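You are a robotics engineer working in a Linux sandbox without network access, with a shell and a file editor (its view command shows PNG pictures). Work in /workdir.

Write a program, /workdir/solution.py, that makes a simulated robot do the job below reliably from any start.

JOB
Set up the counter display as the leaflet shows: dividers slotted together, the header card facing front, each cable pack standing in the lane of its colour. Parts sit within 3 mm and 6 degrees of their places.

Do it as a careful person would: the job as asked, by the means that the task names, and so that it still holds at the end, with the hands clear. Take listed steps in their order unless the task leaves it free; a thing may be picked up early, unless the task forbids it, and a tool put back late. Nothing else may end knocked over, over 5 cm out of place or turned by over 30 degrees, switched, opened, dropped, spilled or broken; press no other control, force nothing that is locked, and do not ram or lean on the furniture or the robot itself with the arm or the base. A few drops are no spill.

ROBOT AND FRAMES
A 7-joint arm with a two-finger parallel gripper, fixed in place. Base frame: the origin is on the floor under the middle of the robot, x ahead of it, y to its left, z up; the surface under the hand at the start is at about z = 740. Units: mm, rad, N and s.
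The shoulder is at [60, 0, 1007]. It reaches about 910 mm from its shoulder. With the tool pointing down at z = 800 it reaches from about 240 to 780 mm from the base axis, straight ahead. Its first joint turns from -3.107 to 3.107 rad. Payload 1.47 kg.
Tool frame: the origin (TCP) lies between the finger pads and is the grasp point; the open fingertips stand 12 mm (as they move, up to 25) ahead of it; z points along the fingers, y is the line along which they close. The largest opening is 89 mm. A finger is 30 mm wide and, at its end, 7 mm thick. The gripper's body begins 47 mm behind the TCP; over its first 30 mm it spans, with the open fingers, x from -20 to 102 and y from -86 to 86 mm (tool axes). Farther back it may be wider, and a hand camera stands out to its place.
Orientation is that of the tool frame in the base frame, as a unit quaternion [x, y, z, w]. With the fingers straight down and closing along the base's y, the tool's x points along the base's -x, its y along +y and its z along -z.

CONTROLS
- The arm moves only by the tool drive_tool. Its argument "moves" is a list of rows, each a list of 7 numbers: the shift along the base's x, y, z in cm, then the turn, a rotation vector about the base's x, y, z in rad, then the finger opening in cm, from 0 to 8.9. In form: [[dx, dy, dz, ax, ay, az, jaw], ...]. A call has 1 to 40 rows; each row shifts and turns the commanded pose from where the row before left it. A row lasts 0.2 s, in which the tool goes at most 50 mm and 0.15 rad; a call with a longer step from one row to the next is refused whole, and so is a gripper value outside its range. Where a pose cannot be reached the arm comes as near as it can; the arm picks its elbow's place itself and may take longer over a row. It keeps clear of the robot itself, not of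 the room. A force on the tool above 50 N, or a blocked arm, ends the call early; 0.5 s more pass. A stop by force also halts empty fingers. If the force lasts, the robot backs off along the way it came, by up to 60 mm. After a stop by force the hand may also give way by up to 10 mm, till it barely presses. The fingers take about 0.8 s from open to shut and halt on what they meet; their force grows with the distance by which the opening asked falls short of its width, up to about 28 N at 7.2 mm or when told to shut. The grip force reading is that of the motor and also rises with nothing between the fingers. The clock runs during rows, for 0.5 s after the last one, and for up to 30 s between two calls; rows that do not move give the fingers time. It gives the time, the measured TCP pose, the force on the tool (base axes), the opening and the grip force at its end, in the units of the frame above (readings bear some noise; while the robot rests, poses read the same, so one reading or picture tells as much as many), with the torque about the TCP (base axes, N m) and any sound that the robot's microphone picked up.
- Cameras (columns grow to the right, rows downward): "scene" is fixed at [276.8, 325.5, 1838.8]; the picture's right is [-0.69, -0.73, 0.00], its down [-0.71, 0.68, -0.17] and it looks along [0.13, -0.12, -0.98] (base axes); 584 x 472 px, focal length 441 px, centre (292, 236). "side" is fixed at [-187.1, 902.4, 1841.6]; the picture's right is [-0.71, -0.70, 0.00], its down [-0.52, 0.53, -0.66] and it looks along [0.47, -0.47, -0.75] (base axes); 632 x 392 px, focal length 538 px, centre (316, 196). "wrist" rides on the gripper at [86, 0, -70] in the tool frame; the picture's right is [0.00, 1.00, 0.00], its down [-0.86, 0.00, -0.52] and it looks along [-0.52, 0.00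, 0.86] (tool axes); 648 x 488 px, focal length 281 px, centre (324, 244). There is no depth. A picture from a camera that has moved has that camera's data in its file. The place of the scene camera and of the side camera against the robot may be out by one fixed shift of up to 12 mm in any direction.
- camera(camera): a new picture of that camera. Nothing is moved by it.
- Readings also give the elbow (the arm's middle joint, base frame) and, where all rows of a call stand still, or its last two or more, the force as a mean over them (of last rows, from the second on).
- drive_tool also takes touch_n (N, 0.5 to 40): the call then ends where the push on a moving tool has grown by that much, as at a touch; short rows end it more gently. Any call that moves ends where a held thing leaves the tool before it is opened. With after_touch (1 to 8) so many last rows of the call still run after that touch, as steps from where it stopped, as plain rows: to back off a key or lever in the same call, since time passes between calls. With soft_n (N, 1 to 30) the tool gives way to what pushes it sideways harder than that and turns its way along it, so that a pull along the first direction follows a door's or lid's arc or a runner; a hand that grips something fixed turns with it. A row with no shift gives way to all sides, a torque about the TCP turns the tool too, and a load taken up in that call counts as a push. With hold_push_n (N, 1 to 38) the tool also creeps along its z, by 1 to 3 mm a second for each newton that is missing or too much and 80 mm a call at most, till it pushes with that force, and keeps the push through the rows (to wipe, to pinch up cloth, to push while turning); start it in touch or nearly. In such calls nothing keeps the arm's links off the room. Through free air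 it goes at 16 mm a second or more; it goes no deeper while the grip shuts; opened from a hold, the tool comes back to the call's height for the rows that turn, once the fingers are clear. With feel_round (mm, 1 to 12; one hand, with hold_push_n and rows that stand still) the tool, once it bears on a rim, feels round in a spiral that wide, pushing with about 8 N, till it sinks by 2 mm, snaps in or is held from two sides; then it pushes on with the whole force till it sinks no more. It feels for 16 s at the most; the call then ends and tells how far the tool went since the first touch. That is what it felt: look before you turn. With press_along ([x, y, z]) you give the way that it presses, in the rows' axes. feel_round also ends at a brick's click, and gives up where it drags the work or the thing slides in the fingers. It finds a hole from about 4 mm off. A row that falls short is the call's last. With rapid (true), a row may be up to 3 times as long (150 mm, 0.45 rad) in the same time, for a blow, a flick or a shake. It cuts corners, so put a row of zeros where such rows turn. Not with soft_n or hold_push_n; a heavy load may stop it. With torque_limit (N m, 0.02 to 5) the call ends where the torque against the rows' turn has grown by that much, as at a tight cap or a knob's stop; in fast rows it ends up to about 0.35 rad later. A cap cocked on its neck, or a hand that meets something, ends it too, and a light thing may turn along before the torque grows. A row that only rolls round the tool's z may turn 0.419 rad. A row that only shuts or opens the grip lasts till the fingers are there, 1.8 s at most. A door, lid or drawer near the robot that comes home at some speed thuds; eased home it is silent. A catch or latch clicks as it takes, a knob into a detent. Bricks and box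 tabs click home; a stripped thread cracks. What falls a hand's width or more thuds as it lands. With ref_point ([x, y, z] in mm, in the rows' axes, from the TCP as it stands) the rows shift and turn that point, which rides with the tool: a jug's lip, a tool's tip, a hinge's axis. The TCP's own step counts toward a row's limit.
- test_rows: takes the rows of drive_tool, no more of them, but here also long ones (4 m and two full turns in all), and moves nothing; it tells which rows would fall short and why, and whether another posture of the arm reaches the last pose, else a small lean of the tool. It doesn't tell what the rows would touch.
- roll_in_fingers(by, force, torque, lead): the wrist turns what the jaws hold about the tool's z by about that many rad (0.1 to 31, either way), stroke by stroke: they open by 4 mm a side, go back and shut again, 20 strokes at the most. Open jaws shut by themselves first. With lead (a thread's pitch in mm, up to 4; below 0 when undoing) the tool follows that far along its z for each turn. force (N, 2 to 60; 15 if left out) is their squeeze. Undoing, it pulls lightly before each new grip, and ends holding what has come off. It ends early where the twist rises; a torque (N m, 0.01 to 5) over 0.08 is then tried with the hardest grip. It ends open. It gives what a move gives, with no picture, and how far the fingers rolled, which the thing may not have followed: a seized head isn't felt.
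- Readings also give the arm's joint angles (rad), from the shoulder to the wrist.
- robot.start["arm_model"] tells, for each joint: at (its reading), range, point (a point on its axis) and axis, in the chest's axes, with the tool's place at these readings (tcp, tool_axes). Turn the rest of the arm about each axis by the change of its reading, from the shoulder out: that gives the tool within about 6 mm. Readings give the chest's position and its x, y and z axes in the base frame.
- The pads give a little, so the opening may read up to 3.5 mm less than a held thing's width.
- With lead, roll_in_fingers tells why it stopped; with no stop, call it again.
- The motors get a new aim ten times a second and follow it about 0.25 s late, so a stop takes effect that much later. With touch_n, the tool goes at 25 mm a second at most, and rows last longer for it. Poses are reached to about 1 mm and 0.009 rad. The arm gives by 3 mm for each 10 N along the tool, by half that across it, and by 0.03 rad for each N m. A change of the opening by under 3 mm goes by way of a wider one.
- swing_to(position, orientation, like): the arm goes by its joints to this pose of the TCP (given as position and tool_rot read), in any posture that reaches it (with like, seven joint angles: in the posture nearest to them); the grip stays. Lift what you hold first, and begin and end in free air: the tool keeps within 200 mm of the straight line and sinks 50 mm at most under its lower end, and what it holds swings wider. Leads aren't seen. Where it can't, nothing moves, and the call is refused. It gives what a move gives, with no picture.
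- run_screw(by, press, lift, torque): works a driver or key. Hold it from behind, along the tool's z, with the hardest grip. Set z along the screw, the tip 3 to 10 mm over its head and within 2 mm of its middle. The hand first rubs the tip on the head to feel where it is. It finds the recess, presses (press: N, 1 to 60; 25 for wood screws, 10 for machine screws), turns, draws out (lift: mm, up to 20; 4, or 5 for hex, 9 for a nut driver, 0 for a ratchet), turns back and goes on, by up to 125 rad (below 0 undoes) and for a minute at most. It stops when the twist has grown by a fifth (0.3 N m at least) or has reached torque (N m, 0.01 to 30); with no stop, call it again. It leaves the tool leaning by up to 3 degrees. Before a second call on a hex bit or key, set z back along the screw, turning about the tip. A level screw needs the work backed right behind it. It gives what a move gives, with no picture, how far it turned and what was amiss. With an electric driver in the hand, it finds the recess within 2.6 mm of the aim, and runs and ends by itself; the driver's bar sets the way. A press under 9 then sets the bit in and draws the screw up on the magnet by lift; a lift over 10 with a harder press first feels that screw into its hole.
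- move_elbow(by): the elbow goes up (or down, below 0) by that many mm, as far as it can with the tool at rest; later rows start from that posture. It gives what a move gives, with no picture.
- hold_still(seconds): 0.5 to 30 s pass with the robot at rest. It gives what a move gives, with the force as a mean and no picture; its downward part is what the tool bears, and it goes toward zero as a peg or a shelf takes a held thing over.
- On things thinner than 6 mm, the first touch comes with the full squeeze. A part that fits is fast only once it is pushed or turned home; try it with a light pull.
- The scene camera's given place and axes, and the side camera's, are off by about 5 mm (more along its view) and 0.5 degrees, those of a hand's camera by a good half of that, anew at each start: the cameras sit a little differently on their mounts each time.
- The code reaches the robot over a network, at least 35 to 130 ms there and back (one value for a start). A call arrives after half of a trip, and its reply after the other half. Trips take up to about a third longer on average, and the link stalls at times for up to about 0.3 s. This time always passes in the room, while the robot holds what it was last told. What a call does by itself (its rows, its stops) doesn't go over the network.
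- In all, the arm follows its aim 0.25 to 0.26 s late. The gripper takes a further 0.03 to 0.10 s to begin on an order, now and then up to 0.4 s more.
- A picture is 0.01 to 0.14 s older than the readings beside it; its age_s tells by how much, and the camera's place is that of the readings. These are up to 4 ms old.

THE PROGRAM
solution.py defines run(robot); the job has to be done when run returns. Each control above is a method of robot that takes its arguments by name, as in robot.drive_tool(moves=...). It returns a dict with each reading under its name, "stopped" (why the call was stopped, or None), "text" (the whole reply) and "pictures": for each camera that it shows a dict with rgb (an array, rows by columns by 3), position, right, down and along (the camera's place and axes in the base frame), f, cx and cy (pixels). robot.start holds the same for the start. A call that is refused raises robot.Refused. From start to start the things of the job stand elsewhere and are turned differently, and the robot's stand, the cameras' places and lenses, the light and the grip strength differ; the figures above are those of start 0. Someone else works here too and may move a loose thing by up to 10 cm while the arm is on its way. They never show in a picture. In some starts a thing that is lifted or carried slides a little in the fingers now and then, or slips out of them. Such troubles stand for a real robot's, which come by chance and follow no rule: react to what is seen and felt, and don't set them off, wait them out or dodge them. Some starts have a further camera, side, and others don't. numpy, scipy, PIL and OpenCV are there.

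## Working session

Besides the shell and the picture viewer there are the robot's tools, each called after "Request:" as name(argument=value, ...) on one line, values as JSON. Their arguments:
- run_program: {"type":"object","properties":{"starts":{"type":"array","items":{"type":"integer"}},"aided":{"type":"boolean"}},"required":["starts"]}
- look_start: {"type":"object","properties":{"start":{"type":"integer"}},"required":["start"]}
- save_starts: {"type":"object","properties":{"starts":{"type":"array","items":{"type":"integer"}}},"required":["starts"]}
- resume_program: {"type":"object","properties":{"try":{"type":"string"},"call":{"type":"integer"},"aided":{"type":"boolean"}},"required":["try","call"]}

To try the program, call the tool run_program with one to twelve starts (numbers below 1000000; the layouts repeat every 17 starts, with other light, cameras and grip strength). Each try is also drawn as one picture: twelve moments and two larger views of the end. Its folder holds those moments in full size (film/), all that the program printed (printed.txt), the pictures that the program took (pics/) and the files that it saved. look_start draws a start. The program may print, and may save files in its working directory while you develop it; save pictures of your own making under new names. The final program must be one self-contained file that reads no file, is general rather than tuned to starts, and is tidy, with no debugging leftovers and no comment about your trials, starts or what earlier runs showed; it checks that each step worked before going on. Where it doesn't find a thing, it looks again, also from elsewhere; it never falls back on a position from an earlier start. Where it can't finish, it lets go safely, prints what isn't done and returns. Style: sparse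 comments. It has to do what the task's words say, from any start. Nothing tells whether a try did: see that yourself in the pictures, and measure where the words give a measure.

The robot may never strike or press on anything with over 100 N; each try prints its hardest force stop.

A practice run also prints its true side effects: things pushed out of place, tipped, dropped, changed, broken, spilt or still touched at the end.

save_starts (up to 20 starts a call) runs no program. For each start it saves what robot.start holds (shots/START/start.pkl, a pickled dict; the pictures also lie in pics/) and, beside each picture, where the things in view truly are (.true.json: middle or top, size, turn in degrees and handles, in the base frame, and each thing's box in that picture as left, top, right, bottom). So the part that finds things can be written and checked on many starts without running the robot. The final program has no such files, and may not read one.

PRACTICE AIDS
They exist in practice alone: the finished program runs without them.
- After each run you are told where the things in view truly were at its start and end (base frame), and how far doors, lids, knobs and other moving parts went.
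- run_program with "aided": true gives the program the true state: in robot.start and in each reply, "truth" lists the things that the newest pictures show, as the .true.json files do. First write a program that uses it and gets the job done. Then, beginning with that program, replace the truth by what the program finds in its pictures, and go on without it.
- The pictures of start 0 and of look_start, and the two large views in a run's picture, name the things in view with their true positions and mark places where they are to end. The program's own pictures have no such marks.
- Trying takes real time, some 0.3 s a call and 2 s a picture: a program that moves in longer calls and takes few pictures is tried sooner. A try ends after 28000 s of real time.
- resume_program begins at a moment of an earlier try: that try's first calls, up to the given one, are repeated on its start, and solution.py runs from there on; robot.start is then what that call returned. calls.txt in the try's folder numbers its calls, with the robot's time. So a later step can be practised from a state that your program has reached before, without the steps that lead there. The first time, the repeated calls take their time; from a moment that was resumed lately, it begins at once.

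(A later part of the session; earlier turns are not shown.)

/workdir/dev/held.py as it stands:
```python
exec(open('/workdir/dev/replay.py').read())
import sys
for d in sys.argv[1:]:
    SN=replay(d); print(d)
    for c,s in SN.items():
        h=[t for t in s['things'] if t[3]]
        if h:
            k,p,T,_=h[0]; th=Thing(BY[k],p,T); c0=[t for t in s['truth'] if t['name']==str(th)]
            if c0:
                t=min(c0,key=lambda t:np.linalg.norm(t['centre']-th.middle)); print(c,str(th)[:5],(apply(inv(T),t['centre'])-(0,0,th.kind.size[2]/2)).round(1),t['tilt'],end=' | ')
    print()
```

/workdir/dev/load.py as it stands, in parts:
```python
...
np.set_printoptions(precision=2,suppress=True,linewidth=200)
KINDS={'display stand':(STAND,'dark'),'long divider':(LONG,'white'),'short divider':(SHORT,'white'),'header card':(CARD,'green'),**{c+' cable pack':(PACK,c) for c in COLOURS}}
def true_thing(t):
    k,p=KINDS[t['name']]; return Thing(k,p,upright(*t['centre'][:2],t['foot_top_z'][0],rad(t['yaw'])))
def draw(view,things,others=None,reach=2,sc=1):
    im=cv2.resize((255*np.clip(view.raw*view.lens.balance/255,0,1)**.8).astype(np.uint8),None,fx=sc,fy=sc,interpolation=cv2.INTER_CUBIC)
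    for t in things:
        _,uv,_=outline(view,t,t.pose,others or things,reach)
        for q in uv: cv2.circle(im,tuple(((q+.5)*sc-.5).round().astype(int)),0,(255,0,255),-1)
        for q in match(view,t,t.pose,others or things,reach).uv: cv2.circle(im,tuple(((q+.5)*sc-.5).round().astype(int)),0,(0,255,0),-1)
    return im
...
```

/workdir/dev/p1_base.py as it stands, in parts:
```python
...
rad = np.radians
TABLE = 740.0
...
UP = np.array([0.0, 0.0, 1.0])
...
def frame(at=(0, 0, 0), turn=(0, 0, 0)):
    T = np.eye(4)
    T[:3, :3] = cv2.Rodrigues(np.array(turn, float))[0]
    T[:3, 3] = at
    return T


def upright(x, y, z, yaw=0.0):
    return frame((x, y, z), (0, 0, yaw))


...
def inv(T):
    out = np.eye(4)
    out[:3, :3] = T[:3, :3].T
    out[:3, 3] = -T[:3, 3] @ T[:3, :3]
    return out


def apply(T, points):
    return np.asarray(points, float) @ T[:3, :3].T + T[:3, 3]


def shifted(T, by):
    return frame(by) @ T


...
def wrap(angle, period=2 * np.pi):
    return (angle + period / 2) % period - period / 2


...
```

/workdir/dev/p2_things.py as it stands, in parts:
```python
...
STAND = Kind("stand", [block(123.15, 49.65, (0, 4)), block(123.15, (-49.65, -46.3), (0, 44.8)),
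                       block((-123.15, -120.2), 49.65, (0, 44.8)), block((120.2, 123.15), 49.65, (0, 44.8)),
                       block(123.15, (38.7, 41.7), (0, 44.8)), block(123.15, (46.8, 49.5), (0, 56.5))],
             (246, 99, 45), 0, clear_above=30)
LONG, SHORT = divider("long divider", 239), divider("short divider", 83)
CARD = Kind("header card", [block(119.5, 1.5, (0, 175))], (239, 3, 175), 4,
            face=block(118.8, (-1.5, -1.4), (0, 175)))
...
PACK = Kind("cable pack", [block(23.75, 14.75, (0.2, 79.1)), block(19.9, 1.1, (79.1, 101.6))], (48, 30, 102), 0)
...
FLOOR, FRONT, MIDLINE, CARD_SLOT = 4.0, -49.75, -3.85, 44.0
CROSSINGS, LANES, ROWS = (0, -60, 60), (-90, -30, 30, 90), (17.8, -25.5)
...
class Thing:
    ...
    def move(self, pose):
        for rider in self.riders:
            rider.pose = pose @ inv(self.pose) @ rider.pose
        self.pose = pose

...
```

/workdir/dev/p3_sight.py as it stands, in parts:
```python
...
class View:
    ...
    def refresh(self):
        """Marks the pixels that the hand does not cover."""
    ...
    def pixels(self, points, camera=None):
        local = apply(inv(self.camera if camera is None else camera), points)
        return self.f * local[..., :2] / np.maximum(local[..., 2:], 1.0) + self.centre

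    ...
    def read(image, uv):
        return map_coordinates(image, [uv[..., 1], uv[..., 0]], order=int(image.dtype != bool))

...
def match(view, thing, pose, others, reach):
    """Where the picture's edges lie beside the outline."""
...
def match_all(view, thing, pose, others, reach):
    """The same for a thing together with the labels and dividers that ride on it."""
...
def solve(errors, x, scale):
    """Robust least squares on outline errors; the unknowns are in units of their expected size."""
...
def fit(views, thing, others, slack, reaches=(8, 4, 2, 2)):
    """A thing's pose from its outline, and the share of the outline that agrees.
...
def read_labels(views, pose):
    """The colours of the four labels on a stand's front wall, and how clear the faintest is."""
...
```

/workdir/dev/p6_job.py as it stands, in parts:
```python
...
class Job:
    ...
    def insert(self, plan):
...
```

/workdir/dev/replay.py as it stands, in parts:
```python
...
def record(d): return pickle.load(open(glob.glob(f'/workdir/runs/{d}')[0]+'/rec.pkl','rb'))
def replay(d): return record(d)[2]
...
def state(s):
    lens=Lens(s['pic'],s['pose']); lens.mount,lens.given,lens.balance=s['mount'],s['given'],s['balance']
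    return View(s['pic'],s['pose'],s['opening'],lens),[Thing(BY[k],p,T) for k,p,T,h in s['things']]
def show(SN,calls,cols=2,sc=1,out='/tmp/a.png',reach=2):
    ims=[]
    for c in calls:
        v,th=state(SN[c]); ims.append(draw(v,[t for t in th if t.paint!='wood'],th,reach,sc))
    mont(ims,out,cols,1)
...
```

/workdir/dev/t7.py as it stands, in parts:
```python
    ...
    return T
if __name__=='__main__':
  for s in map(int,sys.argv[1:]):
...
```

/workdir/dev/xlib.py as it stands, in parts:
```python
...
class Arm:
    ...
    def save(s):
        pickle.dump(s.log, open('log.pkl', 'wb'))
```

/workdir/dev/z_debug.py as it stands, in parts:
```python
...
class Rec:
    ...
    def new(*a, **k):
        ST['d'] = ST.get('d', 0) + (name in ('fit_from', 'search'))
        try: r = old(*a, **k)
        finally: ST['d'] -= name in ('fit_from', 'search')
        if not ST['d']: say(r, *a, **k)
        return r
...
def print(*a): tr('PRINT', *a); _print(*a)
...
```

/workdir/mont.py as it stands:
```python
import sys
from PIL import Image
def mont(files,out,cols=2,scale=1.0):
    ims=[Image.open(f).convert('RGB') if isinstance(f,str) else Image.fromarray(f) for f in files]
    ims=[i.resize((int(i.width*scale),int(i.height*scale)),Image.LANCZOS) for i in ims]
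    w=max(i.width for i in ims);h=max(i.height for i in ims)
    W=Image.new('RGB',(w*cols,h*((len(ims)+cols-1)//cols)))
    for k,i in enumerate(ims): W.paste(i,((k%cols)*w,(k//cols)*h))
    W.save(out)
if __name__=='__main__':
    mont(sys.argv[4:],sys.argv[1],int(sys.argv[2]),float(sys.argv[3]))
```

View /workdir/runs/013_start28/film.png

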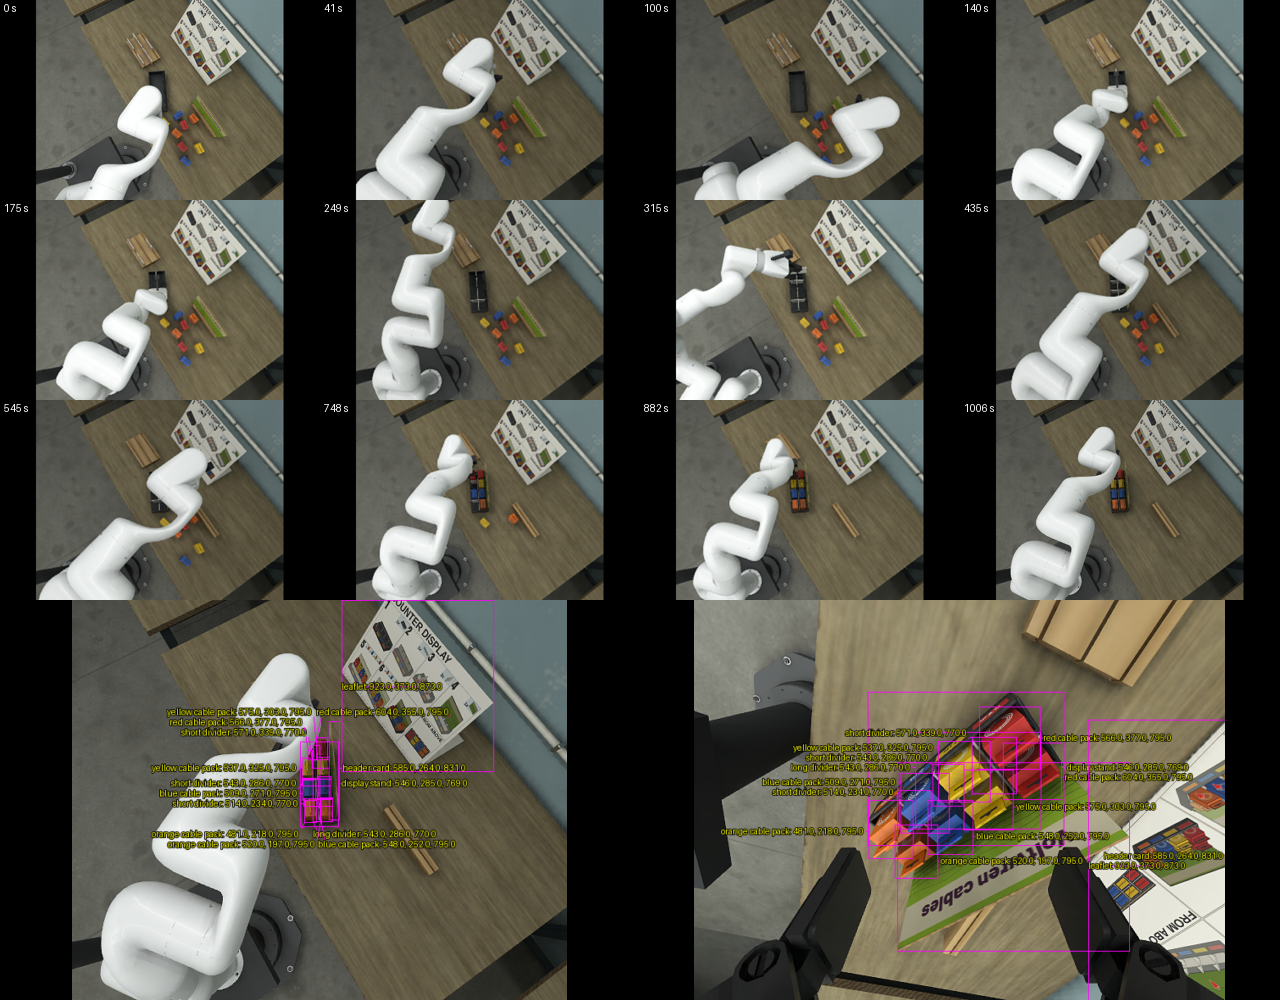

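```bash
cd /workdir && cat runs/013_start28/printed.txt | cut -c1-300; cat > dev/score.py <<'E'
exec(open('/workdir/dev/replay.py').read())
def truth_rel(truth):
    st=[t for t in truth if t['name']=='display stand'][0]; S=upright(*st['centre'][:2],TABLE,rad(st['yaw'])); out=[]
    for t in truth:
        if t['name'] in KINDS and t is not st:
            p=apply(inv(S),t['centre'])
            if abs(p[0])<130 and abs(p[1])<60:
                k=KINDS[t['name']][0]
                goal={LONG:(0,MIDLINE,30),SHORT:(round(p[0]/60)*60,MIDLINE,30),CARD:(0,CARD_SLOT,91.5),PACK:(round((p[0]-30)/60)*60+30,ROWS[int(p[1]<-4)],55)}[k]
                out.append((t['name'][:6],goal,p-goal,np.degrees(wrap(rad(t['yaw']-st['yaw']),np.pi/2)),t['tilt']))
    return out
if __name__=='__main__':
  for d in sys.argv[1:]:
    SN=replay(d); print(d)
    for n,g,e,y,t in truth_rel(SN[max(SN)]['truth']): print(' ',n,g[:2],e.round(1),round(y,1),t)
E
python dev/score.py 013_start28 013_start49 013_start19; python - <<'E'
exec(open('/workdir/dev/replay.py').read())
SN=replay('013_start28'); print(SN[max(SN)]['truth'][:2])
E
```

```text
The display is set up.
013_start28
  long d (0, -3.85) [0.5 0.7 0. ] 0.0 0
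  short  (-60, -3.85) [0.6 0.6 0. ] 0.0 0
  short  (60, -3.85) [ 0.1 -0.5  0. ] 0.0 0
  short  (0, -3.85) [0.5 0.7 0. ] 0.0 0
  header (0, 44.0) [ 0.2  0.3 -0.5] 0.0 0
  red ca (-90, -25.5) [-0.6 -0.   0. ] 0.0 0
  red ca (-90, 17.8) [1.  0.5 0. ] 0.0 0
  yellow (-30, -25.5) [-1.1 -1.2  0. ] -1.0 0
  yellow (-30, 17.8) [ 0.5 -0.6  0. ] 1.0 0
  blue c (30, -25.5) [-0.3 -0.6  0. ] 1.0 0
  blue c (30, 17.8) [-1.8 -0.5  0. ] 1.0 0
  orange (90, -25.5) [-0.3 -0.4  0. ] 0.0 0
  orange (90, 17.8) [-0.1  0.6  0. ] 0.0 0
013_start49
  long d (0, -3.85) [-1. -0.  0.] 0.0 0
  short  (0, -3.85) [-0.1 -0.3  0. ] 0.0 0
  short  (60, -3.85) [-0.2 -0.8  0. ] 0.0 0
  short  (-60, -3.85) [0.  0.3 0. ] -1.0 0
  header (0, 44.0) [-0.7 -0.3 -0.5] -1.0 0
  red ca (-90, -25.5) [ 0.  -1.1  0. ] 2.0 0
  red ca (-90, 17.8) [ 0.3 -1.   0. ] -3.0 0
  yellow (-30, -25.5) [-1.7 -0.2  0. ] 1.0 0
  yellow (-30, 17.8) [ 0.5 -0.6  0. ] -3.0 0
  blue c (30, 17.8) [-0.3  0.1  0. ] 0.0 0
  blue c (30, -25.5) [-0.9 -0.9  0. ] 0.0 0
  orange (90, 17.8) [-0.4 -0.4  0. ] 1.0 0
  orange (90, -25.5) [-0.9 -1.5  0. ] 1.0 0
013_start19
  long d (0, -3.85) [ 0.5 -0.1  0. ] 0.0 0
  short  (60, -3.85) [-0.1  0.1  0. ] 0.0 0
  short  (0, -3.85) [-0.4 -1.2  0. ] 0.0 0
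  short  (-60, -3.85) [ 0.1 -0.5  0. ] 0.0 0
  header (0, 44.0) [-0.5  1.3 -0.5] 0.0 1
  red ca (-90, -25.5) [-1.2 -2.8  0. ] 1.0 0
  red ca (-90, 17.8) [ 0.4 -1.6  0. ] -1.0 0
  yellow (-30, -25.5) [ 0.  -1.4  0. ] 2.0 0
  yellow (-30, 17.8) [ 0.6 -0.2  0. ] 1.0 0
  blue c (30, 17.8) [-0.9 -0.1  0. ] 1.0 0
  blue c (30, -25.5) [0.3 0.  0. ] 1.0 0
  orange (90, -25.5) [-0.3  0.2  0. ] 0.0 0
  orange (90, 17.8) [-0.7  1.2  0. ] 3.0 0
[{'name': 'display stand', 'centre': [546.0, 285.0, 769.0], 'size': [248.0, 100.0, 58.0], 'yaw': -118.0, 'tilt': 0, 'foot_top_z': [740.0, 798.0]}, {'name': 'long divider', 'centre': [543.0, 286.0, 770.0], 'size': [239.0, 3.0, 52.0], 'yaw': -118.0, 'tilt': 0, 'foot_top_z': [744.0, 796.0]}]
```

```bash
cd /workdir && python - <<'E'
exec(open('/workdir/dev/replay.py').read())
SN=replay('013_start49'); ks=[k for k in SN if 440<k<=454]; print(ks)
ims=[]
for c in ks[-2:]:
    v,_=state(SN[c]); _,th=state(SN[ks[-1]])
    im=draw(v,[t for t in th if t.paint!='wood'],th,2,3); ims.append(im[300:1050,500:1450])
mont(ims,'/tmp/a.png',2,1)
E
```

```text
[449, 454]
```

View /tmp/a.png

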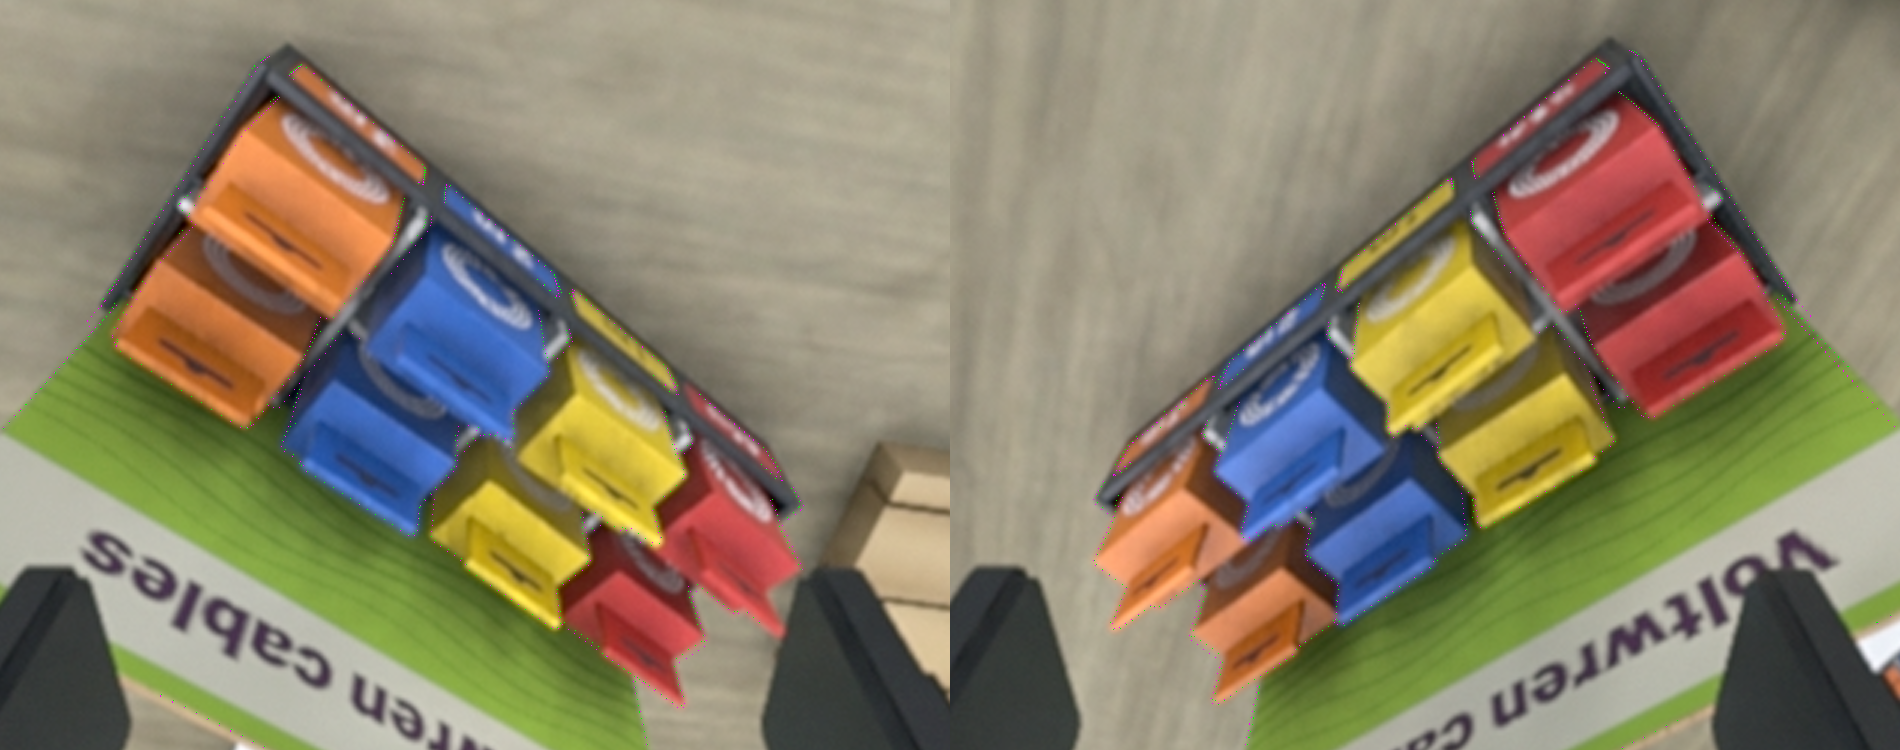

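```bash
cd /workdir && cat > dev/slip.py <<'E'
exec(open('/workdir/dev/replay.py').read())
for d in sys.argv[1:]:
    start,LOG,SN=record(d); print('==',d)
    for i,(n,k,rep) in enumerate(LOG):
        if isinstance(rep,dict) and 'left the tool' in (rep.get('stopped') or ''):
            for j in range(i-4,i+2):
                n,k,rep=LOG[j]
                print(j+1,n,len(k.get('moves',[])),rep.get('clock'),rep.get('position'),rep.get('grip_width'),rep.get('grip_force'),rep.get('stopped'),rep.get('sound'),[x for x in rep if x not in ('clock','position','grip_width','grip_force','stopped','text','pictures','truth','tool_rot','contact_force','wrist_torque','joint angles','elbow','chest position','chest axes')])
            print(LOG[i][2]['text'][:400])
E
python dev/slip.py 013_start34 013_start37 013_start44; tail -12 runs/013_start23/trace.txt | cut -c1-200
```

```text
== 013_start34
312 drive_tool 8 493.6 [277.9, 94.6, 848.4] 52.4 0.0 None None ["joints allow a turn about the tool's z of"]
313 drive_tool 1 494.8 [278.1, 94.6, 848.6] 39.3 28.2 None None ['mean force', "joints allow a turn about the tool's z of"]
314 drive_tool 4 496.1 [278.2, 95.4, 878.3] 39.3 28.1 None None ["joints allow a turn about the tool's z of"]
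315 drive_tool 8 498.3 [362.0, 132.1, 1076.2] 28.5 0.0 None None ["joints allow a turn about the tool's z of", 'heard']
316 swing_to 0 499.1 [361.7, 131.9, 1075.8] 28.5 0.1 the held thing left the tool; the commanded pose is now the measured one None []
317 swing_to 0 501.3 [361.8, 132.1, 1078.0] 28.5 0.2 None None []
clock: 499.1
position: [361.7, 131.9, 1075.8]
tool_rot: [0.068, 0.993, -0.007, 0.096]
contact_force: [-0.5, 0.6, 0.2]
wrist_torque: [0.02, 0.01, 0.0]
grip_width: 28.5
grip_force: 0.1
joint angles: [0.518, -0.646, -0.021, 2.34, -0.131, 1.293, -2.48]
elbow: [-55.9, -67.0, 1270.7]
chest position: [-0.0, 0.1, 1007.0]
chest axes: [[1.0, 0.0, 0.0], [0.0, 1.0, 0.0], [0.0, 0.0, 1.0]]
stopped: the held thi
== 013_start37
107 drive_tool 5 206.1 [65.3, 656.9, 841.3] 15.4 0.1 None None ["joints allow a turn about the tool's z of"]
108 drive_tool 8 208.3 [64.8, 657.0, 801.2] 15.4 0.0 None None ["joints allow a turn about the tool's z of"]
109 drive_tool 1 209.6 [64.4, 656.7, 801.0] 3.3 25.2 None None ['mean force', "joints allow a turn about the tool's z of"]
110 drive_tool 4 211.0 [65.2, 657.4, 830.9] 2.7 25.5 None None ["joints allow a turn about the tool's z of"]
111 drive_tool 8 213.2 [63.7, 657.6, 1064.2] 0.0 22.5 stopped in row 8: the held thing left the tool; the commanded pose is now the measured one None ["joints allow a turn about the tool's z of", 'stopped in row 8']
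112 drive_tool 1 214.2 [63.8, 657.5, 1060.4] 9.9 0.1 None None ['mean force', "joints allow a turn about the tool's z of"]
clock: 213.2
position: [63.7, 657.6, 1064.2]
tool_rot: [0.377, 0.922, 0.042, -0.079]
contact_force: [0.4, -0.1, 2.5]
wrist_torque: [-0.02, -0.07, -0.03]
grip_width: 0.0
grip_force: 22.5
joint angles: [1.484, 0.59, 0.066, 0.986, 0.082, 1.431, -0.834]
elbow: [75.4, 207.1, 1220.4]
joints allow a turn about the tool's z of: [4.014, -2.269]
chest position: [0.0, -0.5, 1006.9]
chest axes: [[1.0, 0.0, 0.
== 013_start44
356 drive_tool 8 597.8 [433.6, 187.1, 847.4] 51.6 0.0 None None ["joints allow a turn about the tool's z of"]
357 drive_tool 1 599.0 [433.6, 187.0, 847.6] 39.2 28.0 None None ['mean force', "joints allow a turn about the tool's z of"]
358 drive_tool 4 600.5 [434.4, 187.5, 878.4] 39.2 28.1 None None ["joints allow a turn about the tool's z of"]
359 drive_tool 6 602.2 [432.9, 187.6, 1078.0] 39.2 0.1 None None ["joints allow a turn about the tool's z of"]
360 swing_to 0 603.4 [431.0, 190.7, 1078.1] 27.7 0.1 the held thing left the tool; the commanded pose is now the measured one None ['heard']
361 swing_to 0 604.9 [434.6, 187.2, 1078.3] 27.7 0.0 None None []
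clock: 603.4
position: [431.0, 190.7, 1078.1]
tool_rot: [-0.462, 0.882, 0.036, 0.082]
contact_force: [-1.8, -0.6, -0.4]
wrist_torque: [-0.03, 0.01, -0.02]
grip_width: 27.7
grip_force: 0.1
joint angles: [0.377, -0.34, 0.047, 2.108, 0.103, 1.216, 2.573]
elbow: [11.2, -18.0, 1303.3]
chest position: [-0.1, -0.1, 1006.9]
chest axes: [[1.0, 0.0, 0.0], [0.0, 1.0, -0.0001], [0.0, 0.0001, 1.0]]
heard: thud
16 search stand dark [(0.9, 316, 497), (0.51, -75, 163), (0.46, 322, -228)]
31   fit stand 0.37 [ 0.9 -7.5  0.   0.   0.   0.2]
31   fit stand 0.34 [   2.6    0.7    0.    -0.    -0.  -179.9]
34 REFUSED it found no way there; nothing moved
36 REFUSED it found no way there; nothing moved
37 PRINT Stopped: the arm did not get there (out of reach).
37 PRINT Not done: everything.
37 time 68.29 7.74
```

```bash
cd /workdir
python - <<'E'
exec(open('/workdir/dev/replay.py').read())
start,LOG,SN=record('013_start23')
for j in range(28,37):
    n,k,rep=LOG[j]
    if n=='camera': continue
    print(j+1,n,{a:(np.round(b,2).tolist() if a!='moves' else len(b)) for a,b in k.items()}, rep if isinstance(rep,str) else (rep['position'],rep['joint angles'],rep['stopped']))
print(start['arm_model']['range'])
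E
for s in 19 28 33 34 44 49; do grep -c REFUSED runs/013_start$s/trace.txt; done; grep -E "calib|time" runs/013_start*/trace.txt | cut -c1-150
```

```text
29 swing_to {'position': [278.56, 427.02, 1079.14], 'orientation': [-0.52, 0.85, 0.0, -0.0], 'like': [1.05, 0.0, 0.05, 1.72, -0.0, 1.42, -3.05]} ([278.5, 427.5, 1079.5], [-0.332, 0.333, 1.653, 1.696, -0.333, 1.482, -2.88], None)
30 drive_tool {'moves': 4} ([279.6, 430.4, 965.1], [-0.258, 0.452, 1.539, 1.962, -0.483, 1.213, -2.775], None)
32 drive_tool {'moves': 4} ([279.2, 426.3, 1079.7], [-0.33, 0.403, 1.696, 1.7, -0.401, 1.499, -2.829], None)
33 swing_to {'position': [35.47, 420.81, 1079.14], 'orientation': [-0.58, 0.79, -0.17, 0.05], 'like': [0.65, 0.05, 1.13, 1.89, -0.27, 1.5, -2.57]} ([35.7, 420.7, 1079.4], [0.845, 0.031, 0.937, 1.682, -0.248, 1.709, -2.627], None)
34 swing_to {'position': [-119.71, 308.68, 1079.14], 'orientation': [-0.61, 0.77, -0.11, 0.14], 'like': [1.63, -0.29, 0.57, 2.09, -0.13, 1.5, -2.31]} it found no way there; nothing moved
35 drive_tool {'moves': 6} ([-120.9, 308.9, 1078.7], [0.159, 0.379, 2.314, 1.939, -0.476, 1.758, -1.953], None)
36 swing_to {'position': [-189.91, 147.12, 1079.14], 'orientation': [-0.69, 0.73, 0.0, -0.0], 'like': [2.61, -0.64, 0.0, 2.28, -0.0, 1.5, -2.04]} it found no way there; nothing moved
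37 drive_tool {'moves': 6} ([-156.6, 225.1, 1078.7], [1.201, 1.395, 2.403, 2.0, -0.894, 2.361, -1.051], None)
[[-3.05433, 3.05433], [-2.02458, 2.05949], [-3.05433, 3.05433], [-0.05236, 3.15905], [-3.05433, 3.05433], [-1.65806, 3.10669], [-3.05433, 3.05433]]
0
2
0
0
0
0
runs/013_start19/trace.txt:29 calib [ 83.7   0.4 -65.3] [444.3 258.4 740.2] labels 0.73
runs/013_start19/trace.txt:809 time 1707.56 175.62
runs/013_start23/trace.txt:37 time 68.29 7.74
runs/013_start28/trace.txt:31 calib [ 85.7   0.4 -63. ] [542.3 287.7 740.1] labels 0.73
runs/013_start28/trace.txt:565 time 1289.63 121.24
runs/013_start33/trace.txt:31 calib [ 90.5  -0.6 -68.8] [321.1 513.4 739.9] labels 0.65
runs/013_start33/trace.txt:518 time 1162.33 128.96
runs/013_start34/trace.txt:29 calib [ 86.   -1.1 -64.8] [491.3 270.4 740. ] labels 0.82
runs/013_start34/trace.txt:336 time 765.38 97.32
runs/013_start37/trace.txt:30 calib [ 84.4  -0.3 -66.8] [220.3 467.4 740. ] labels 0.75
runs/013_start37/trace.txt:133 time 440.57 101.21
runs/013_start44/trace.txt:30 calib [ 85.3  -0.7 -67. ] [309.9 370.  740.1] labels 0.64
runs/013_start44/trace.txt:380 time 854.75 104.12
runs/013_start49/trace.txt:30 calib [ 84.5   3.8 -67.1] [275.7 474.7 739.7] labels 0.69
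runs/013_start49/trace.txt:697 time 1511.17 151.73
```

```bash
cd /workdir && sed -n '/PLAN long/,/INSPECT header/p' runs/013_start33/trace.txt | cut -c1-130 | head -90; python dev/held.py 013_start34 013_start44 | cut -c1-1500
```

```text
46 PLAN long divider [127. 735.] tilt 20 16 True
50   fit long divider 0.96 [-0.1 -0.2 -0.1 -0.2 -0.  -0.1]
52   trim [ 0.7  0.2 -0.  -0.   0.2 -0.2]
57   fit long divider 0.82 [0.  0.5 0.  0.  0.  0. ]
57   fit stand 0.92 [-0.3  0.7  0.   0.   0.   0.1]
59   fit long divider 0.88 [ 0. -0.  0.  0.  0.  0.]
59   fit stand 0.93 [-0.2 -1.   0.  -0.  -0.   0.1]
64   trim [ 0.5 -0.1 -0.7 -0.1  0.  -0. ]
80   down [ 0.1  0.7 -1.9  0.2  0.1 -0.1] [ 0.1 -0.5  0.3] [ 0.  0. -4.]
81    stop: in row 30: the force on the tool changed by as much  [-0.5 -0.7  0.5]
81   seated [ 0.3 -1.2 -0.2  0.  -0.2  0.1] w 2.80
91   fit stand 0.74 [-0.2  1.2  0.   0.   0.   0.2]
91   fit long divider 0.95 [0.4 0.3 0.9 0.  0.  0.2]
91 INSPECT long divider True [-0.4 -0.3  0.9] [1.1 0.2]
91 PLAN short divider at 60 mm [134. 658.] tilt 10 16 True
95   fit short divider 0.98 [ 0.2 -0.2 -0.1 -0.2 -0.   0.6]
97   trim [-0.3  0.5 -0.2  0.2 -0.1  0.2]
102   fit short divider 0.88 [-0.  -0.1  0.   0.   0.   0. ]
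102   fit stand 0.89 [ 1.  -0.1  0.  -0.  -0.   0. ]
104   fit short divider 0.84 [ 0. -0. -0.  0.  0.  0.]
104   fit stand 0.69 [-0.5  1.5  0.   0.   0.  -0. ]
106   trim [-0.1  0.2  0.5  0.2  0.2 -0.3]
123   down [ 0.2  0.5  0.3 -0.1 -0.   0.1] [ 0.7 -1.6  0.6] [-3. -4.  3.]
124   seated [ 0.5 -0.  22.   0.  -0.1  0.2] w 2.90
127 PLAN short divider at 0 mm [ 48. 743.] tilt 20 16 True
130   fit short divider 1.00 [ 0.  -1.  -0.2 -0.3  0.   0.4]
132   trim [ 0.4  0.7 -0.4 -0.1 -0.1  0. ]
137   fit short divider 0.87 [ 0.  -0.1 -0.   0.   0.   0. ]
137   fit stand 0.84 [ 1.4  0.2  0.  -0.  -0.   0.3]
139   fit short divider 0.89 [-0. -0.  0.  0.  0.  0.]
139   fit stand 0.81 [-1.4  1.2  0.   0.   0.   0.1]
143   trim [-0.4 -0.1 -0.2  0.3  0.   0. ]
159   down [ 0.6  0.4  0.2 -0.   0.  -0.4] [1.1 0.8 0.4] [5. 1. 4.]
160   seated [-0.2 -0.4 23.1 -0.   0.  -0.3] w 2.90
163 PLAN short divider at -60 mm [162. 771.] tilt 35 16 True
166   fit short divider 1.00 [ 1.  -1.6 -0.2 -0.6  0.   0.5]
168   trim [ 0.2  0.3 -1.1  0.1 -0.1  0.2]
173   fit short divider 0.56 [ 0.  0. -0.  0.  0.  0.]
173   fit stand 0.92 [ 1.   0.2  0.   0.   0.  -0. ]
175   fit short divider 0.59 [ 0. -0.  0.  0.  0.  0.]
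175   fit stand 0.84 [-0.9  1.3  0.  -0.  -0.   0. ]
176   trim [-0.2  0.4 -0.3  0.   0.   0.1]
189   CATCH [ 0.4  0.4  8.3  0.3 -0.2 -0.2] [-1.3 -0.9  4.3] [ 5. -6.  1.]
191   fit short divider 0.59 [0. 0. 0. 0. 0. 0.]
191   fit stand 0.83 [ 1.   1.5  0.   0.  -0.  -0.5]
194   trim [ 0.3  0.1  0.2 -0.   0.3 -0.2]
211   down [-0.   0.2  0.3 -0.  -0.1 -0.2] [ 0.2 -0.1 -0.2] [ 2. -2. -1.]
212   seated [-0.7 -0.2 27.2 -0.  -0.   0.3] w 2.80
222   fit stand 0.77 [ 0.3  0.2  0.  -0.   0.  -0.3]
222   fit short divider 0.95 [ 0.3  0.2 -0.8  0.  -0.1  0.4]
222   fit short divider 0.92 [-0.4  0.2 -0.7  0.  -0.1 -0.2]
222   fit short divider 0.91 [ 0.5  0.  -0.7  0.  -0.3 -0.2]
222 INSPECT short divider at 0 mm True [ 0.3  0.2 -0.8] [0.8 0.4]
222 INSPECT short divider at -60 mm True [-0.4  0.2 -0.7] [0.9 0.2]
222 INSPECT short divider at 60 mm True [ 0.5  0.  -0.7] [0.8 0.4]
222 PLAN header card [586. 375.] tilt 10 16 True
226   fit header card 0.76 [0.2 0.4 0.  0.9 0.  0.4]
229   trim [ 0.4  0.  -0.1 -0.1  0.1  0.1]
234   fit stand 0.96 [ 1.   0.2  0.  -0.   0.  -0.1]
236   fit stand 0.93 [-0.9 -0.1  0.   0.  -0.   0. ]
241   trim [ 0.2 -0.5 -0.2  0.3 -0.1 -0.1]
257   down [ 0.1 -0.4  0.7  0.1  0.   0.4] [0.4 0.9 0.2] [11.  2. -4.]
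258    stop: in row 30: the force on the tool changed by as much  [-0.4  0.5  1.2]
258   seated [ 1.1  0.1  0.  -0.  -0.   0.2] w 2.70
268   fit stand 0.74 [ 0.  -0.4  0.  -0.   0.   0.1]
268   fit header card 0.78 [ 0.4  0.2 -2.  -0.   0.2  0.6]
268 INSPECT header card True [ 0.4  0.2 -2. ] [2.2 0.6]
013_start34
55 long  [-0.6  0.3  0.2] 0 | 57 long  [-0.4  1.1 -0.7] 0 | 100 short [-0.9 -0.4  0.3] 0 | 102 short [-1.4 -0.5 -0.2] 0 | 138 short [-1.1  0.3  0.4] 1 | 140 short [-0.2 -0.3 -4.2] 1 | 160 short [-0.5  0.1 -4.5] 1 | 192 short [-1.3  0.2  0.4] 0 | 194 short [-1.1 -0.4  0.8] 0 | 234 heade [ 0.4  0.4 -0.5] 0 | 236 heade [-0.2  0.1 -0.7] 0 | 277 red c [-0.4  2.2  3.9] 0 | 279 red c [0.  2.3 3.9] 1 | 298 blue  [-0.1  1.7  4. ] 0 | 300 blue  [-0.4  1.1  2.4] 1 | 
013_start44
56 long  [-0.3  0.3  0.5] 0 | 58 long  [-0.3  0.5  0.5] 0 | 101 short [-0.5 -0.4 -0.1] 0 | 103 short [-1.   0.9 -0.9] 0 | 135 short [-0.8 -0.5  0.3] 0 | 137 short [-0.8  0.  -0. ] 0 | 170 short [ 0.4  0.2 -0.4] 0 | 172 short [-0.3  0.2  0.5] 0 | 211 heade [ 0.1 -0.3  0.1] 0 | 213 heade [ 1.2  0.4 -0.8] 0 | 257 blue  [0.3 1.  2.5] 0 | 259 blue  [-0.6 -0.1  1.3] 1 | 276 red c [-0.4  2.7  3.2] 0 | 278 red c [-0.4  2.2  3.4] 1 | 295 orang [0.3 1.7 2.9] 0 | 297 orang [-0.3  1.3  2.8] 1 | 315 yello [-0.2  2.2  2.7] 0 | 317 yello [-0.2  0.9  1.3] 1 | 342 yello [-0.3  2.1  3.6] 0 | 344 yello [-0.4  1.3  2.3] 1 | 
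```

```bash
cd /workdir && cat > dev/ba.py <<'E'
exec(open('/workdir/dev/replay.py').read())
for d in sys.argv[1:]:
    start,LOG,SN=record(d); ks=sorted(SN)
    k1=[k for k in ks if len(SN[k]['things'])>15][0]
    _,th=state(SN[k1]); S=SN[k1]
    V=[]
    for k in ks:
        if k<=k1:
            v,_=state(SN[k]); V.append(v)
    lens=V[-1].lens
    for v in V: v.lens=lens; v.refresh()
    truth={}
    for k in ks:
        if k<=k1:
            for t in SN[k]['truth']:
                if t['name'] in KINDS: truth[(t['name'],tuple(np.round(np.array(t['centre'])/20)))]=t
    T=[true_thing(t) for t in truth.values()]
    st=th[0]; st.riders=th[1:5]
    for name,use in (('packs',[t for t in T if t.kind is PACK]),('plates',[t for t in T if t.kind in (LONG,SHORT)]),('stand',[st])):
        for t in use:
            t.move(fit(V,t,th if t is st else T,(1,1,0,0,0,.02),(3,2))[0])
        E=[[match_all(v,t,t.pose,th if t is st else T,3) for t in use] for v in V]
        f0=V[0].f
        slack=np.concatenate([[5]*3+[.01]*3,[FS:=float(os.environ.get('FS',0))],[1,1,1,.5],[.5,.5,0,0,0,.01]*len(use),([.5]*3+[.001]*3)*len(V)])
        def errors(x):
            y=x*slack; M=lens.mount@frame(y[:3],y[3:6]); P=y[11:].reshape(-1,2,3); out=[]
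            for v,Ev,n in zip(V,E,P[len(use):]):
                v.f=f0*(1+y[6]); cam=v.tool@frame(*n)@M
                for t,e,p in zip(use,Ev,P):
                    if len(e.uv):
                        q=e.points*(1+y[7:10]/np.array(t.kind.size)*(1,t.kind.size[1]>5,1))
                        out.append(((v.pixels(apply(t.pose@frame(*p),q),cam)-e.uv)*e.normal).sum(1)+y[10])
            return out
        x=solve(errors,np.zeros(len(slack)),.6); y=x*slack
        for v in V: v.f=f0
        print(d,name,'mount',(lens.mount@frame(y[:3],y[3:6]))[:3,3],'given',lens.given[:3,3],'f',round(y[6],4),'size',y[7:10],'px',round(y[10],2))
E
timeout 550 python dev/ba.py 013_start28 013_start34 013_start49
```

```text
013_start28 packs mount [ 84.75   0.71 -64.55] given [ 87.7  -0.4 -69.7] f 0.0 size [-0.79 -0.69 -0.78] px 0.26
013_start28 plates mount [ 84.46   0.58 -64.94] given [ 87.7  -0.4 -69.7] f 0.0 size [-0.23  0.    0.43] px -0.22
013_start28 stand mount [ 85.14   1.02 -61.46] given [ 87.7  -0.4 -69.7] f 0.0 size [-0.36  0.34 -1.88] px 0.08
013_start34 packs mount [ 85.13  -0.98 -66.66] given [ 84.5   1.7 -69.5] f 0.0 size [-0.65 -0.52 -0.46] px 0.2
013_start34 plates mount [ 85.09  -1.01 -67.25] given [ 84.5   1.7 -69.5] f 0.0 size [-0.89  0.   -0.15] px -0.02
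013_start34 stand mount [ 85.18  -0.49 -64.54] given [ 84.5   1.7 -69.5] f 0.0 size [-0.81 -0.11 -1.14] px 0.36
013_start49 packs mount [ 83.08   3.37 -68.88] given [ 86.8   1.5 -70. ] f 0.0 size [-0.65 -0.7  -0.82] px 0.2
013_start49 plates mount [ 82.88   3.34 -69.53] given [ 86.8   1.5 -70. ] f 0.0 size [-0.62  0.    0.12] px 0.02
013_start49 stand mount [ 84.12   3.97 -66.48] given [ 86.8   1.5 -70. ] f 0.0 size [-0.46 -0.09 -1.26] px 0.29
```

```bash
cd /workdir && cat > dev/ba.py <<'E'
exec(open('/workdir/dev/replay.py').read())
for d in sys.argv[1:]:
    start,LOG,SN=record(d); ks=sorted(SN)
    k1=[k for k in ks if len(SN[k]['things'])>15][0]
    lens=state(SN[k1])[0].lens
    T=[true_thing(t) for t in {(t['name'],tuple(np.round(np.array(t['centre'])/20))):t for k in ks if k<=k1 for t in SN[k]['truth'] if t['name'] in KINDS}.values()]
    use=[t for t in T if t.kind in (PACK,LONG,SHORT)]
    V=[];W=[]
    for k in ks:
        if any(t[3] for t in SN[k]['things']): continue
        v,_=state(SN[k]); v.lens=lens; v.refresh(); V.append(v)
        W.append([any(np.linalg.norm(np.array(q['centre'])-t.middle)<2 for q in SN[k]['truth']) for t in use])
    for i,t in enumerate(use):
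        t.move(fit([v for v,w in zip(V,W) if w[i]],t,T,(1,1,0,0,0,.02),(3,2))[0])
    E=[[(i,match_all(v,t,t.pose,T,2)) for i,t in enumerate(use) if w[i]] for v,w in zip(V,W)]
    E=[[(i,e) for i,e in Ev if len(e.uv)>15] for Ev in E]
    V,E=zip(*[(v,e) for v,e in zip(V,E) if e]); f0=V[0].f
    for FS,KS,ZS in ((0,0,0),(0,0,5),(.03,0,5),(.03,.03,5)):
        slack=np.concatenate([[5]*3+[.01]*3,[FS],[1,1,1,.5,KS,ZS],[.5,.5,0,0,0,.01]*len(use),([.5]*3+[.001]*3)*len(V)])
        def errors(x):
            y=x*slack; M=lens.mount@frame(y[:3],y[3:6]); P=y[13:].reshape(-1,2,3); out=[]; PP=[shifted(t.pose@frame(*p),y[12]*UP) for t,p in zip(use,P)]
            for v,Ev,n in zip(V,E,P[len(use):]):
                cam=v.tool@frame(*n)@M
                for i,e in Ev:
                    t=use[i]; q=e.points*(1+y[7:10]/np.array(t.kind.size)*(t.kind is PACK))
                    u=(v.pixels(apply(PP[i],q),cam)-v.centre)/f0; u=u*(1+y[6]+y[11]*(u**2).sum(1,keepdims=True))*f0+v.centre
                    out.append(((u-e.uv)*e.normal).sum(1)+y[10]*(t.kind is PACK))
            return out
        x=solve(errors,np.zeros(len(slack)),.6); y=x*slack
        print(d,len(V),'mount',(lens.mount@frame(y[:3],y[3:6]))[:3,3],'f',round(y[6],4),'k',round(y[11],4),'z',round(y[12],2),'size',y[7:10],'px',round(y[10],2),'cost',round(np.log1p((np.concatenate(errors(x))/.6)**2).mean(),4),flush=True)
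E
(timeout 570 python dev/ba.py 013_start28 > /tmp/b1.txt &  timeout 570 python dev/ba.py 013_start49 > /tmp/b2.txt; wait); cat /tmp/b1.txt /tmp/b2.txt
```

```text
013_start28 37 mount [ 85.23   0.78 -64.96] f 0.0 k 0.0 z 0.0 size [-0.23 -0.22  0.2 ] px 0.05 cost 0.2985
013_start28 37 mount [ 85.22   0.78 -64.78] f 0.0 k 0.0 z -0.19 size [-0.23 -0.22  0.21] px 0.05 cost 0.2985
013_start28 37 mount [ 84.99   0.74 -64.42] f -0.0019 k 0.0 z -0.09 size [-0.24 -0.22  0.16] px 0.05 cost 0.2973
013_start28 37 mount [ 84.99   0.74 -64.42] f -0.0019 k -0.0 z -0.09 size [-0.24 -0.22  0.16] px 0.05 cost 0.2973
013_start49 37 mount [ 83.42   3.17 -69.3 ] f 0.0 k 0.0 z 0.0 size [-0.2 -0.1  0.1] px -0.05 cost 0.2921
013_start49 37 mount [ 83.45   3.18 -69.78] f 0.0 k 0.0 z 0.52 size [-0.21 -0.1   0.08] px -0.05 cost 0.2921
013_start49 37 mount [ 83.5    3.19 -69.85] f 0.0005 k 0.0 z 0.48 size [-0.2  -0.11  0.09] px -0.05 cost 0.2922
013_start49 37 mount [ 83.49   3.19 -69.83] f 0.0004 k -0.0001 z 0.49 size [-0.2  -0.11  0.09] px -0.05 cost 0.2921
```

```bash
cd /workdir && cat > dev/ba2.py <<'E'
exec(open('/workdir/dev/replay.py').read())
for d in sys.argv[1:]:
    start,LOG,SN=record(d); ks=sorted(SN)
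    k1=[k for k in ks if len(SN[k]['things'])>15][0]
    v1,th=state(SN[k1]); lens=v1.lens
    T=[true_thing(t) for t in {(t['name'],tuple(np.round(np.array(t['centre'])/20))):t for k in ks if k<=k1 for t in SN[k]['truth'] if t['name'] in KINDS}.values()]
    use=[t for t in T if t.kind in (PACK,LONG,SHORT)]
    V=[];W=[];K=[]
    for k in ks:
        if any(t[3] for t in SN[k]['things']) and k>k1+20: continue
        v,_=state(SN[k]); v.lens=lens; v.refresh(); V.append(v); K.append(k)
        W.append([any(np.linalg.norm(np.array(q['centre'])-t.middle)<2 for q in SN[k]['truth']) and not any(t[3] for t in SN[k]['things']) for t in use])
    for i,t in enumerate(use):
        t.move(fit([v for v,w in zip(V,W) if w[i]],t,T,(1,1,0,0,0,.02),(3,2))[0])
    E=[[(i,match_all(v,t,t.pose,T,2)) for i,t in enumerate(use) if w[i]] for v,w in zip(V,W)]
    st=th[0]; n=len(use); use.append(st)
    for v,k,Ev in zip(V,K,E):
        if k<=k1+20:
            o=state(SN[k])[1] if k>k1 else th
            o=[st]+o[1:]
            Ev.append((n,match(v,st,st.pose,o,2)))
            for lab in th[1:5]:
                e=match(v,lab,lab.pose,[st]+th[1:5]+o[5:],2); e.lab=(inv(st.pose)@lab.pose)[:3,3]; Ev.append((n,e))
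    E=[[(i,e) for i,e in Ev if len(e.uv)>(15 if i<n else 3)] for Ev in E]
    V,E=zip(*[(v,e) for v,e in zip(V,E) if e])
    slack=np.concatenate([[5]*3+[.01]*3,[2]*9,[.5,.5,0,0,0,.01]*len(use),([.5]*3+[.001]*3)*len(V)]); slack[6+8]=0
    def errors(x):
        y=x*slack; M=lens.mount@frame(y[:3],y[3:6]); P=y[15:].reshape(-1,2,3); out=[]; PP=[t.pose@frame(*p) for t,p in zip(use,P)]
        dx,dy,dz,dzb,l0,l1,lw,ly,_=y[6:15]
        for v,Ev,nn in zip(V,E,P[len(use):]):
            cam=v.tool@frame(*nn)@M
            for i,e in Ev:
                q=e.points.copy(); p=e.points
                if hasattr(e,'lab'):
                    q[:,0]+=np.sign(p[:,0])*lw*(abs(p[:,0])>25.4); q[:,2]+=l0*(p[:,2]<11.4)+l1*(p[:,2]>35.2); q[:,1]+=ly; q+=e.lab
                elif i==n:
                    q[:,0]+=np.sign(p[:,0])*dx*(abs(p[:,0])>123.1); q[:,1]+=np.sign(p[:,1])*dy*(abs(p[:,1])>49.4); q[:,2]+=dz*(abs(p[:,2]-44.8)<.01)+dzb*(p[:,2]>56.4)
                out.append(((v.pixels(apply(PP[i],q),cam)-e.uv)*e.normal).sum(1))
        return out
    x=solve(errors,np.zeros(len(slack)),.6); y=x*slack
    print(d,len(V),'mount',(lens.mount@frame(y[:3],y[3:6]))[:3,3],'was',lens.mount[:3,3],'dx dy dz dzb l0 l1 lw ly',y[6:14],flush=True)
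E
(timeout 570 python dev/ba2.py 013_start28 013_start34 013_start19 > /tmp/b1.txt &  timeout 570 python dev/ba2.py 013_start49 013_start44 013_start33 > /tmp/b2.txt; wait); cat /tmp/b1.txt /tmp/b2.txt
```

```text
013_start28 39 mount [ 85.36   0.75 -65.05] was [ 85.73   0.37 -63.01] dx dy dz dzb l0 l1 lw ly [ 0.33  0.43  0.36 -0.28  3.38  2.06 -0.02 -0.99]
013_start34 39 mount [ 85.28  -0.95 -67.17] was [ 86.02  -1.09 -64.81] dx dy dz dzb l0 l1 lw ly [ 0.19  0.32  0.85  0.3   2.09  1.96  0.08 -0.61]
013_start19 47 mount [ 83.41   0.43 -67.25] was [ 83.73   0.38 -65.32] dx dy dz dzb l0 l1 lw ly [ 0.34  0.34  0.57  0.06  2.75  1.48 -0.03 -0.74]
013_start49 39 mount [ 83.66   3.19 -69.69] was [ 84.54   3.83 -67.05] dx dy dz dzb l0 l1 lw ly [ 0.33  0.47  0.39 -0.65  1.69  2.44  0.21 -0.94]
013_start44 43 mount [ 84.84  -0.42 -68.57] was [ 85.32  -0.72 -67.  ] dx dy dz dzb l0 l1 lw ly [ 0.37  0.19  0.28  0.04  2.31  2.44  0.15 -1.04]
013_start33 46 mount [ 89.51   0.22 -71.26] was [ 90.46  -0.63 -68.75] dx dy dz dzb l0 l1 lw ly [ 0.36  0.36  0.1  -0.57  0.53  1.89  0.38 -0.46]
```

```bash
cd /workdir && python - <<'E'
exec(open('/workdir/dev/replay.py').read())
SN=replay('013_start23'); ks=[k for k in SN if 16<k<=31]; print(ks)
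S=SN[31]; lens=state(S)[0].lens; print(lens.balance, lens.given[:3,3])
t=[t for t in S['truth'] if t['name']=='display stand'][0]; st=Thing(STAND,'dark',upright(*t['centre'][:2],TABLE,rad(t['yaw'])))
V=[state(SN[k])[0] for k in ks]
for v in V: v.lens=lens
print(read_labels(V,st.pose))
mont([draw(v,[st],[st],4,1)[:380] for v in V],'/tmp/a.png',2,1)
E
```

```text
[19, 23, 27, 31]
[0.98 1.   1.06] [ 84.5  -1.3 -69.8]
(['red', 'yellow', 'blue', 'orange'], np.float64(0.2909090909090909))
```

View /tmp/a.png

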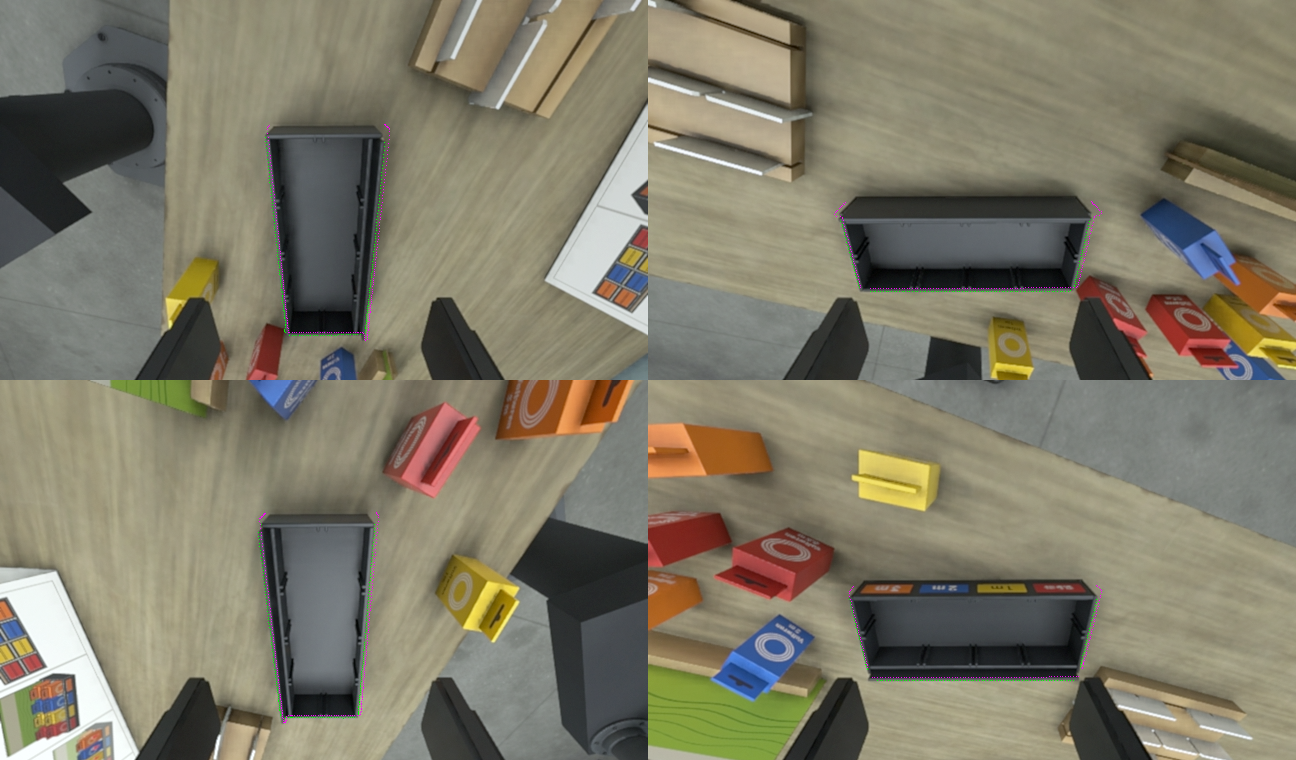

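```bash
cd /workdir
python - <<'E'
import sys; sys.path.insert(0,'/workdir')
from PIL import Image
a=Image.open('start0/pics/000_wrist.png').convert('RGB'); b=Image.open('start0/pics/000_side.png').convert('RGB')
o=Image.new('RGB',(a.width+b.width,a.height)); o.paste(a,(0,0)); o.paste(b,(a.width,0)); o.save('/tmp/a.png')
E
```

```text
(no output)
```

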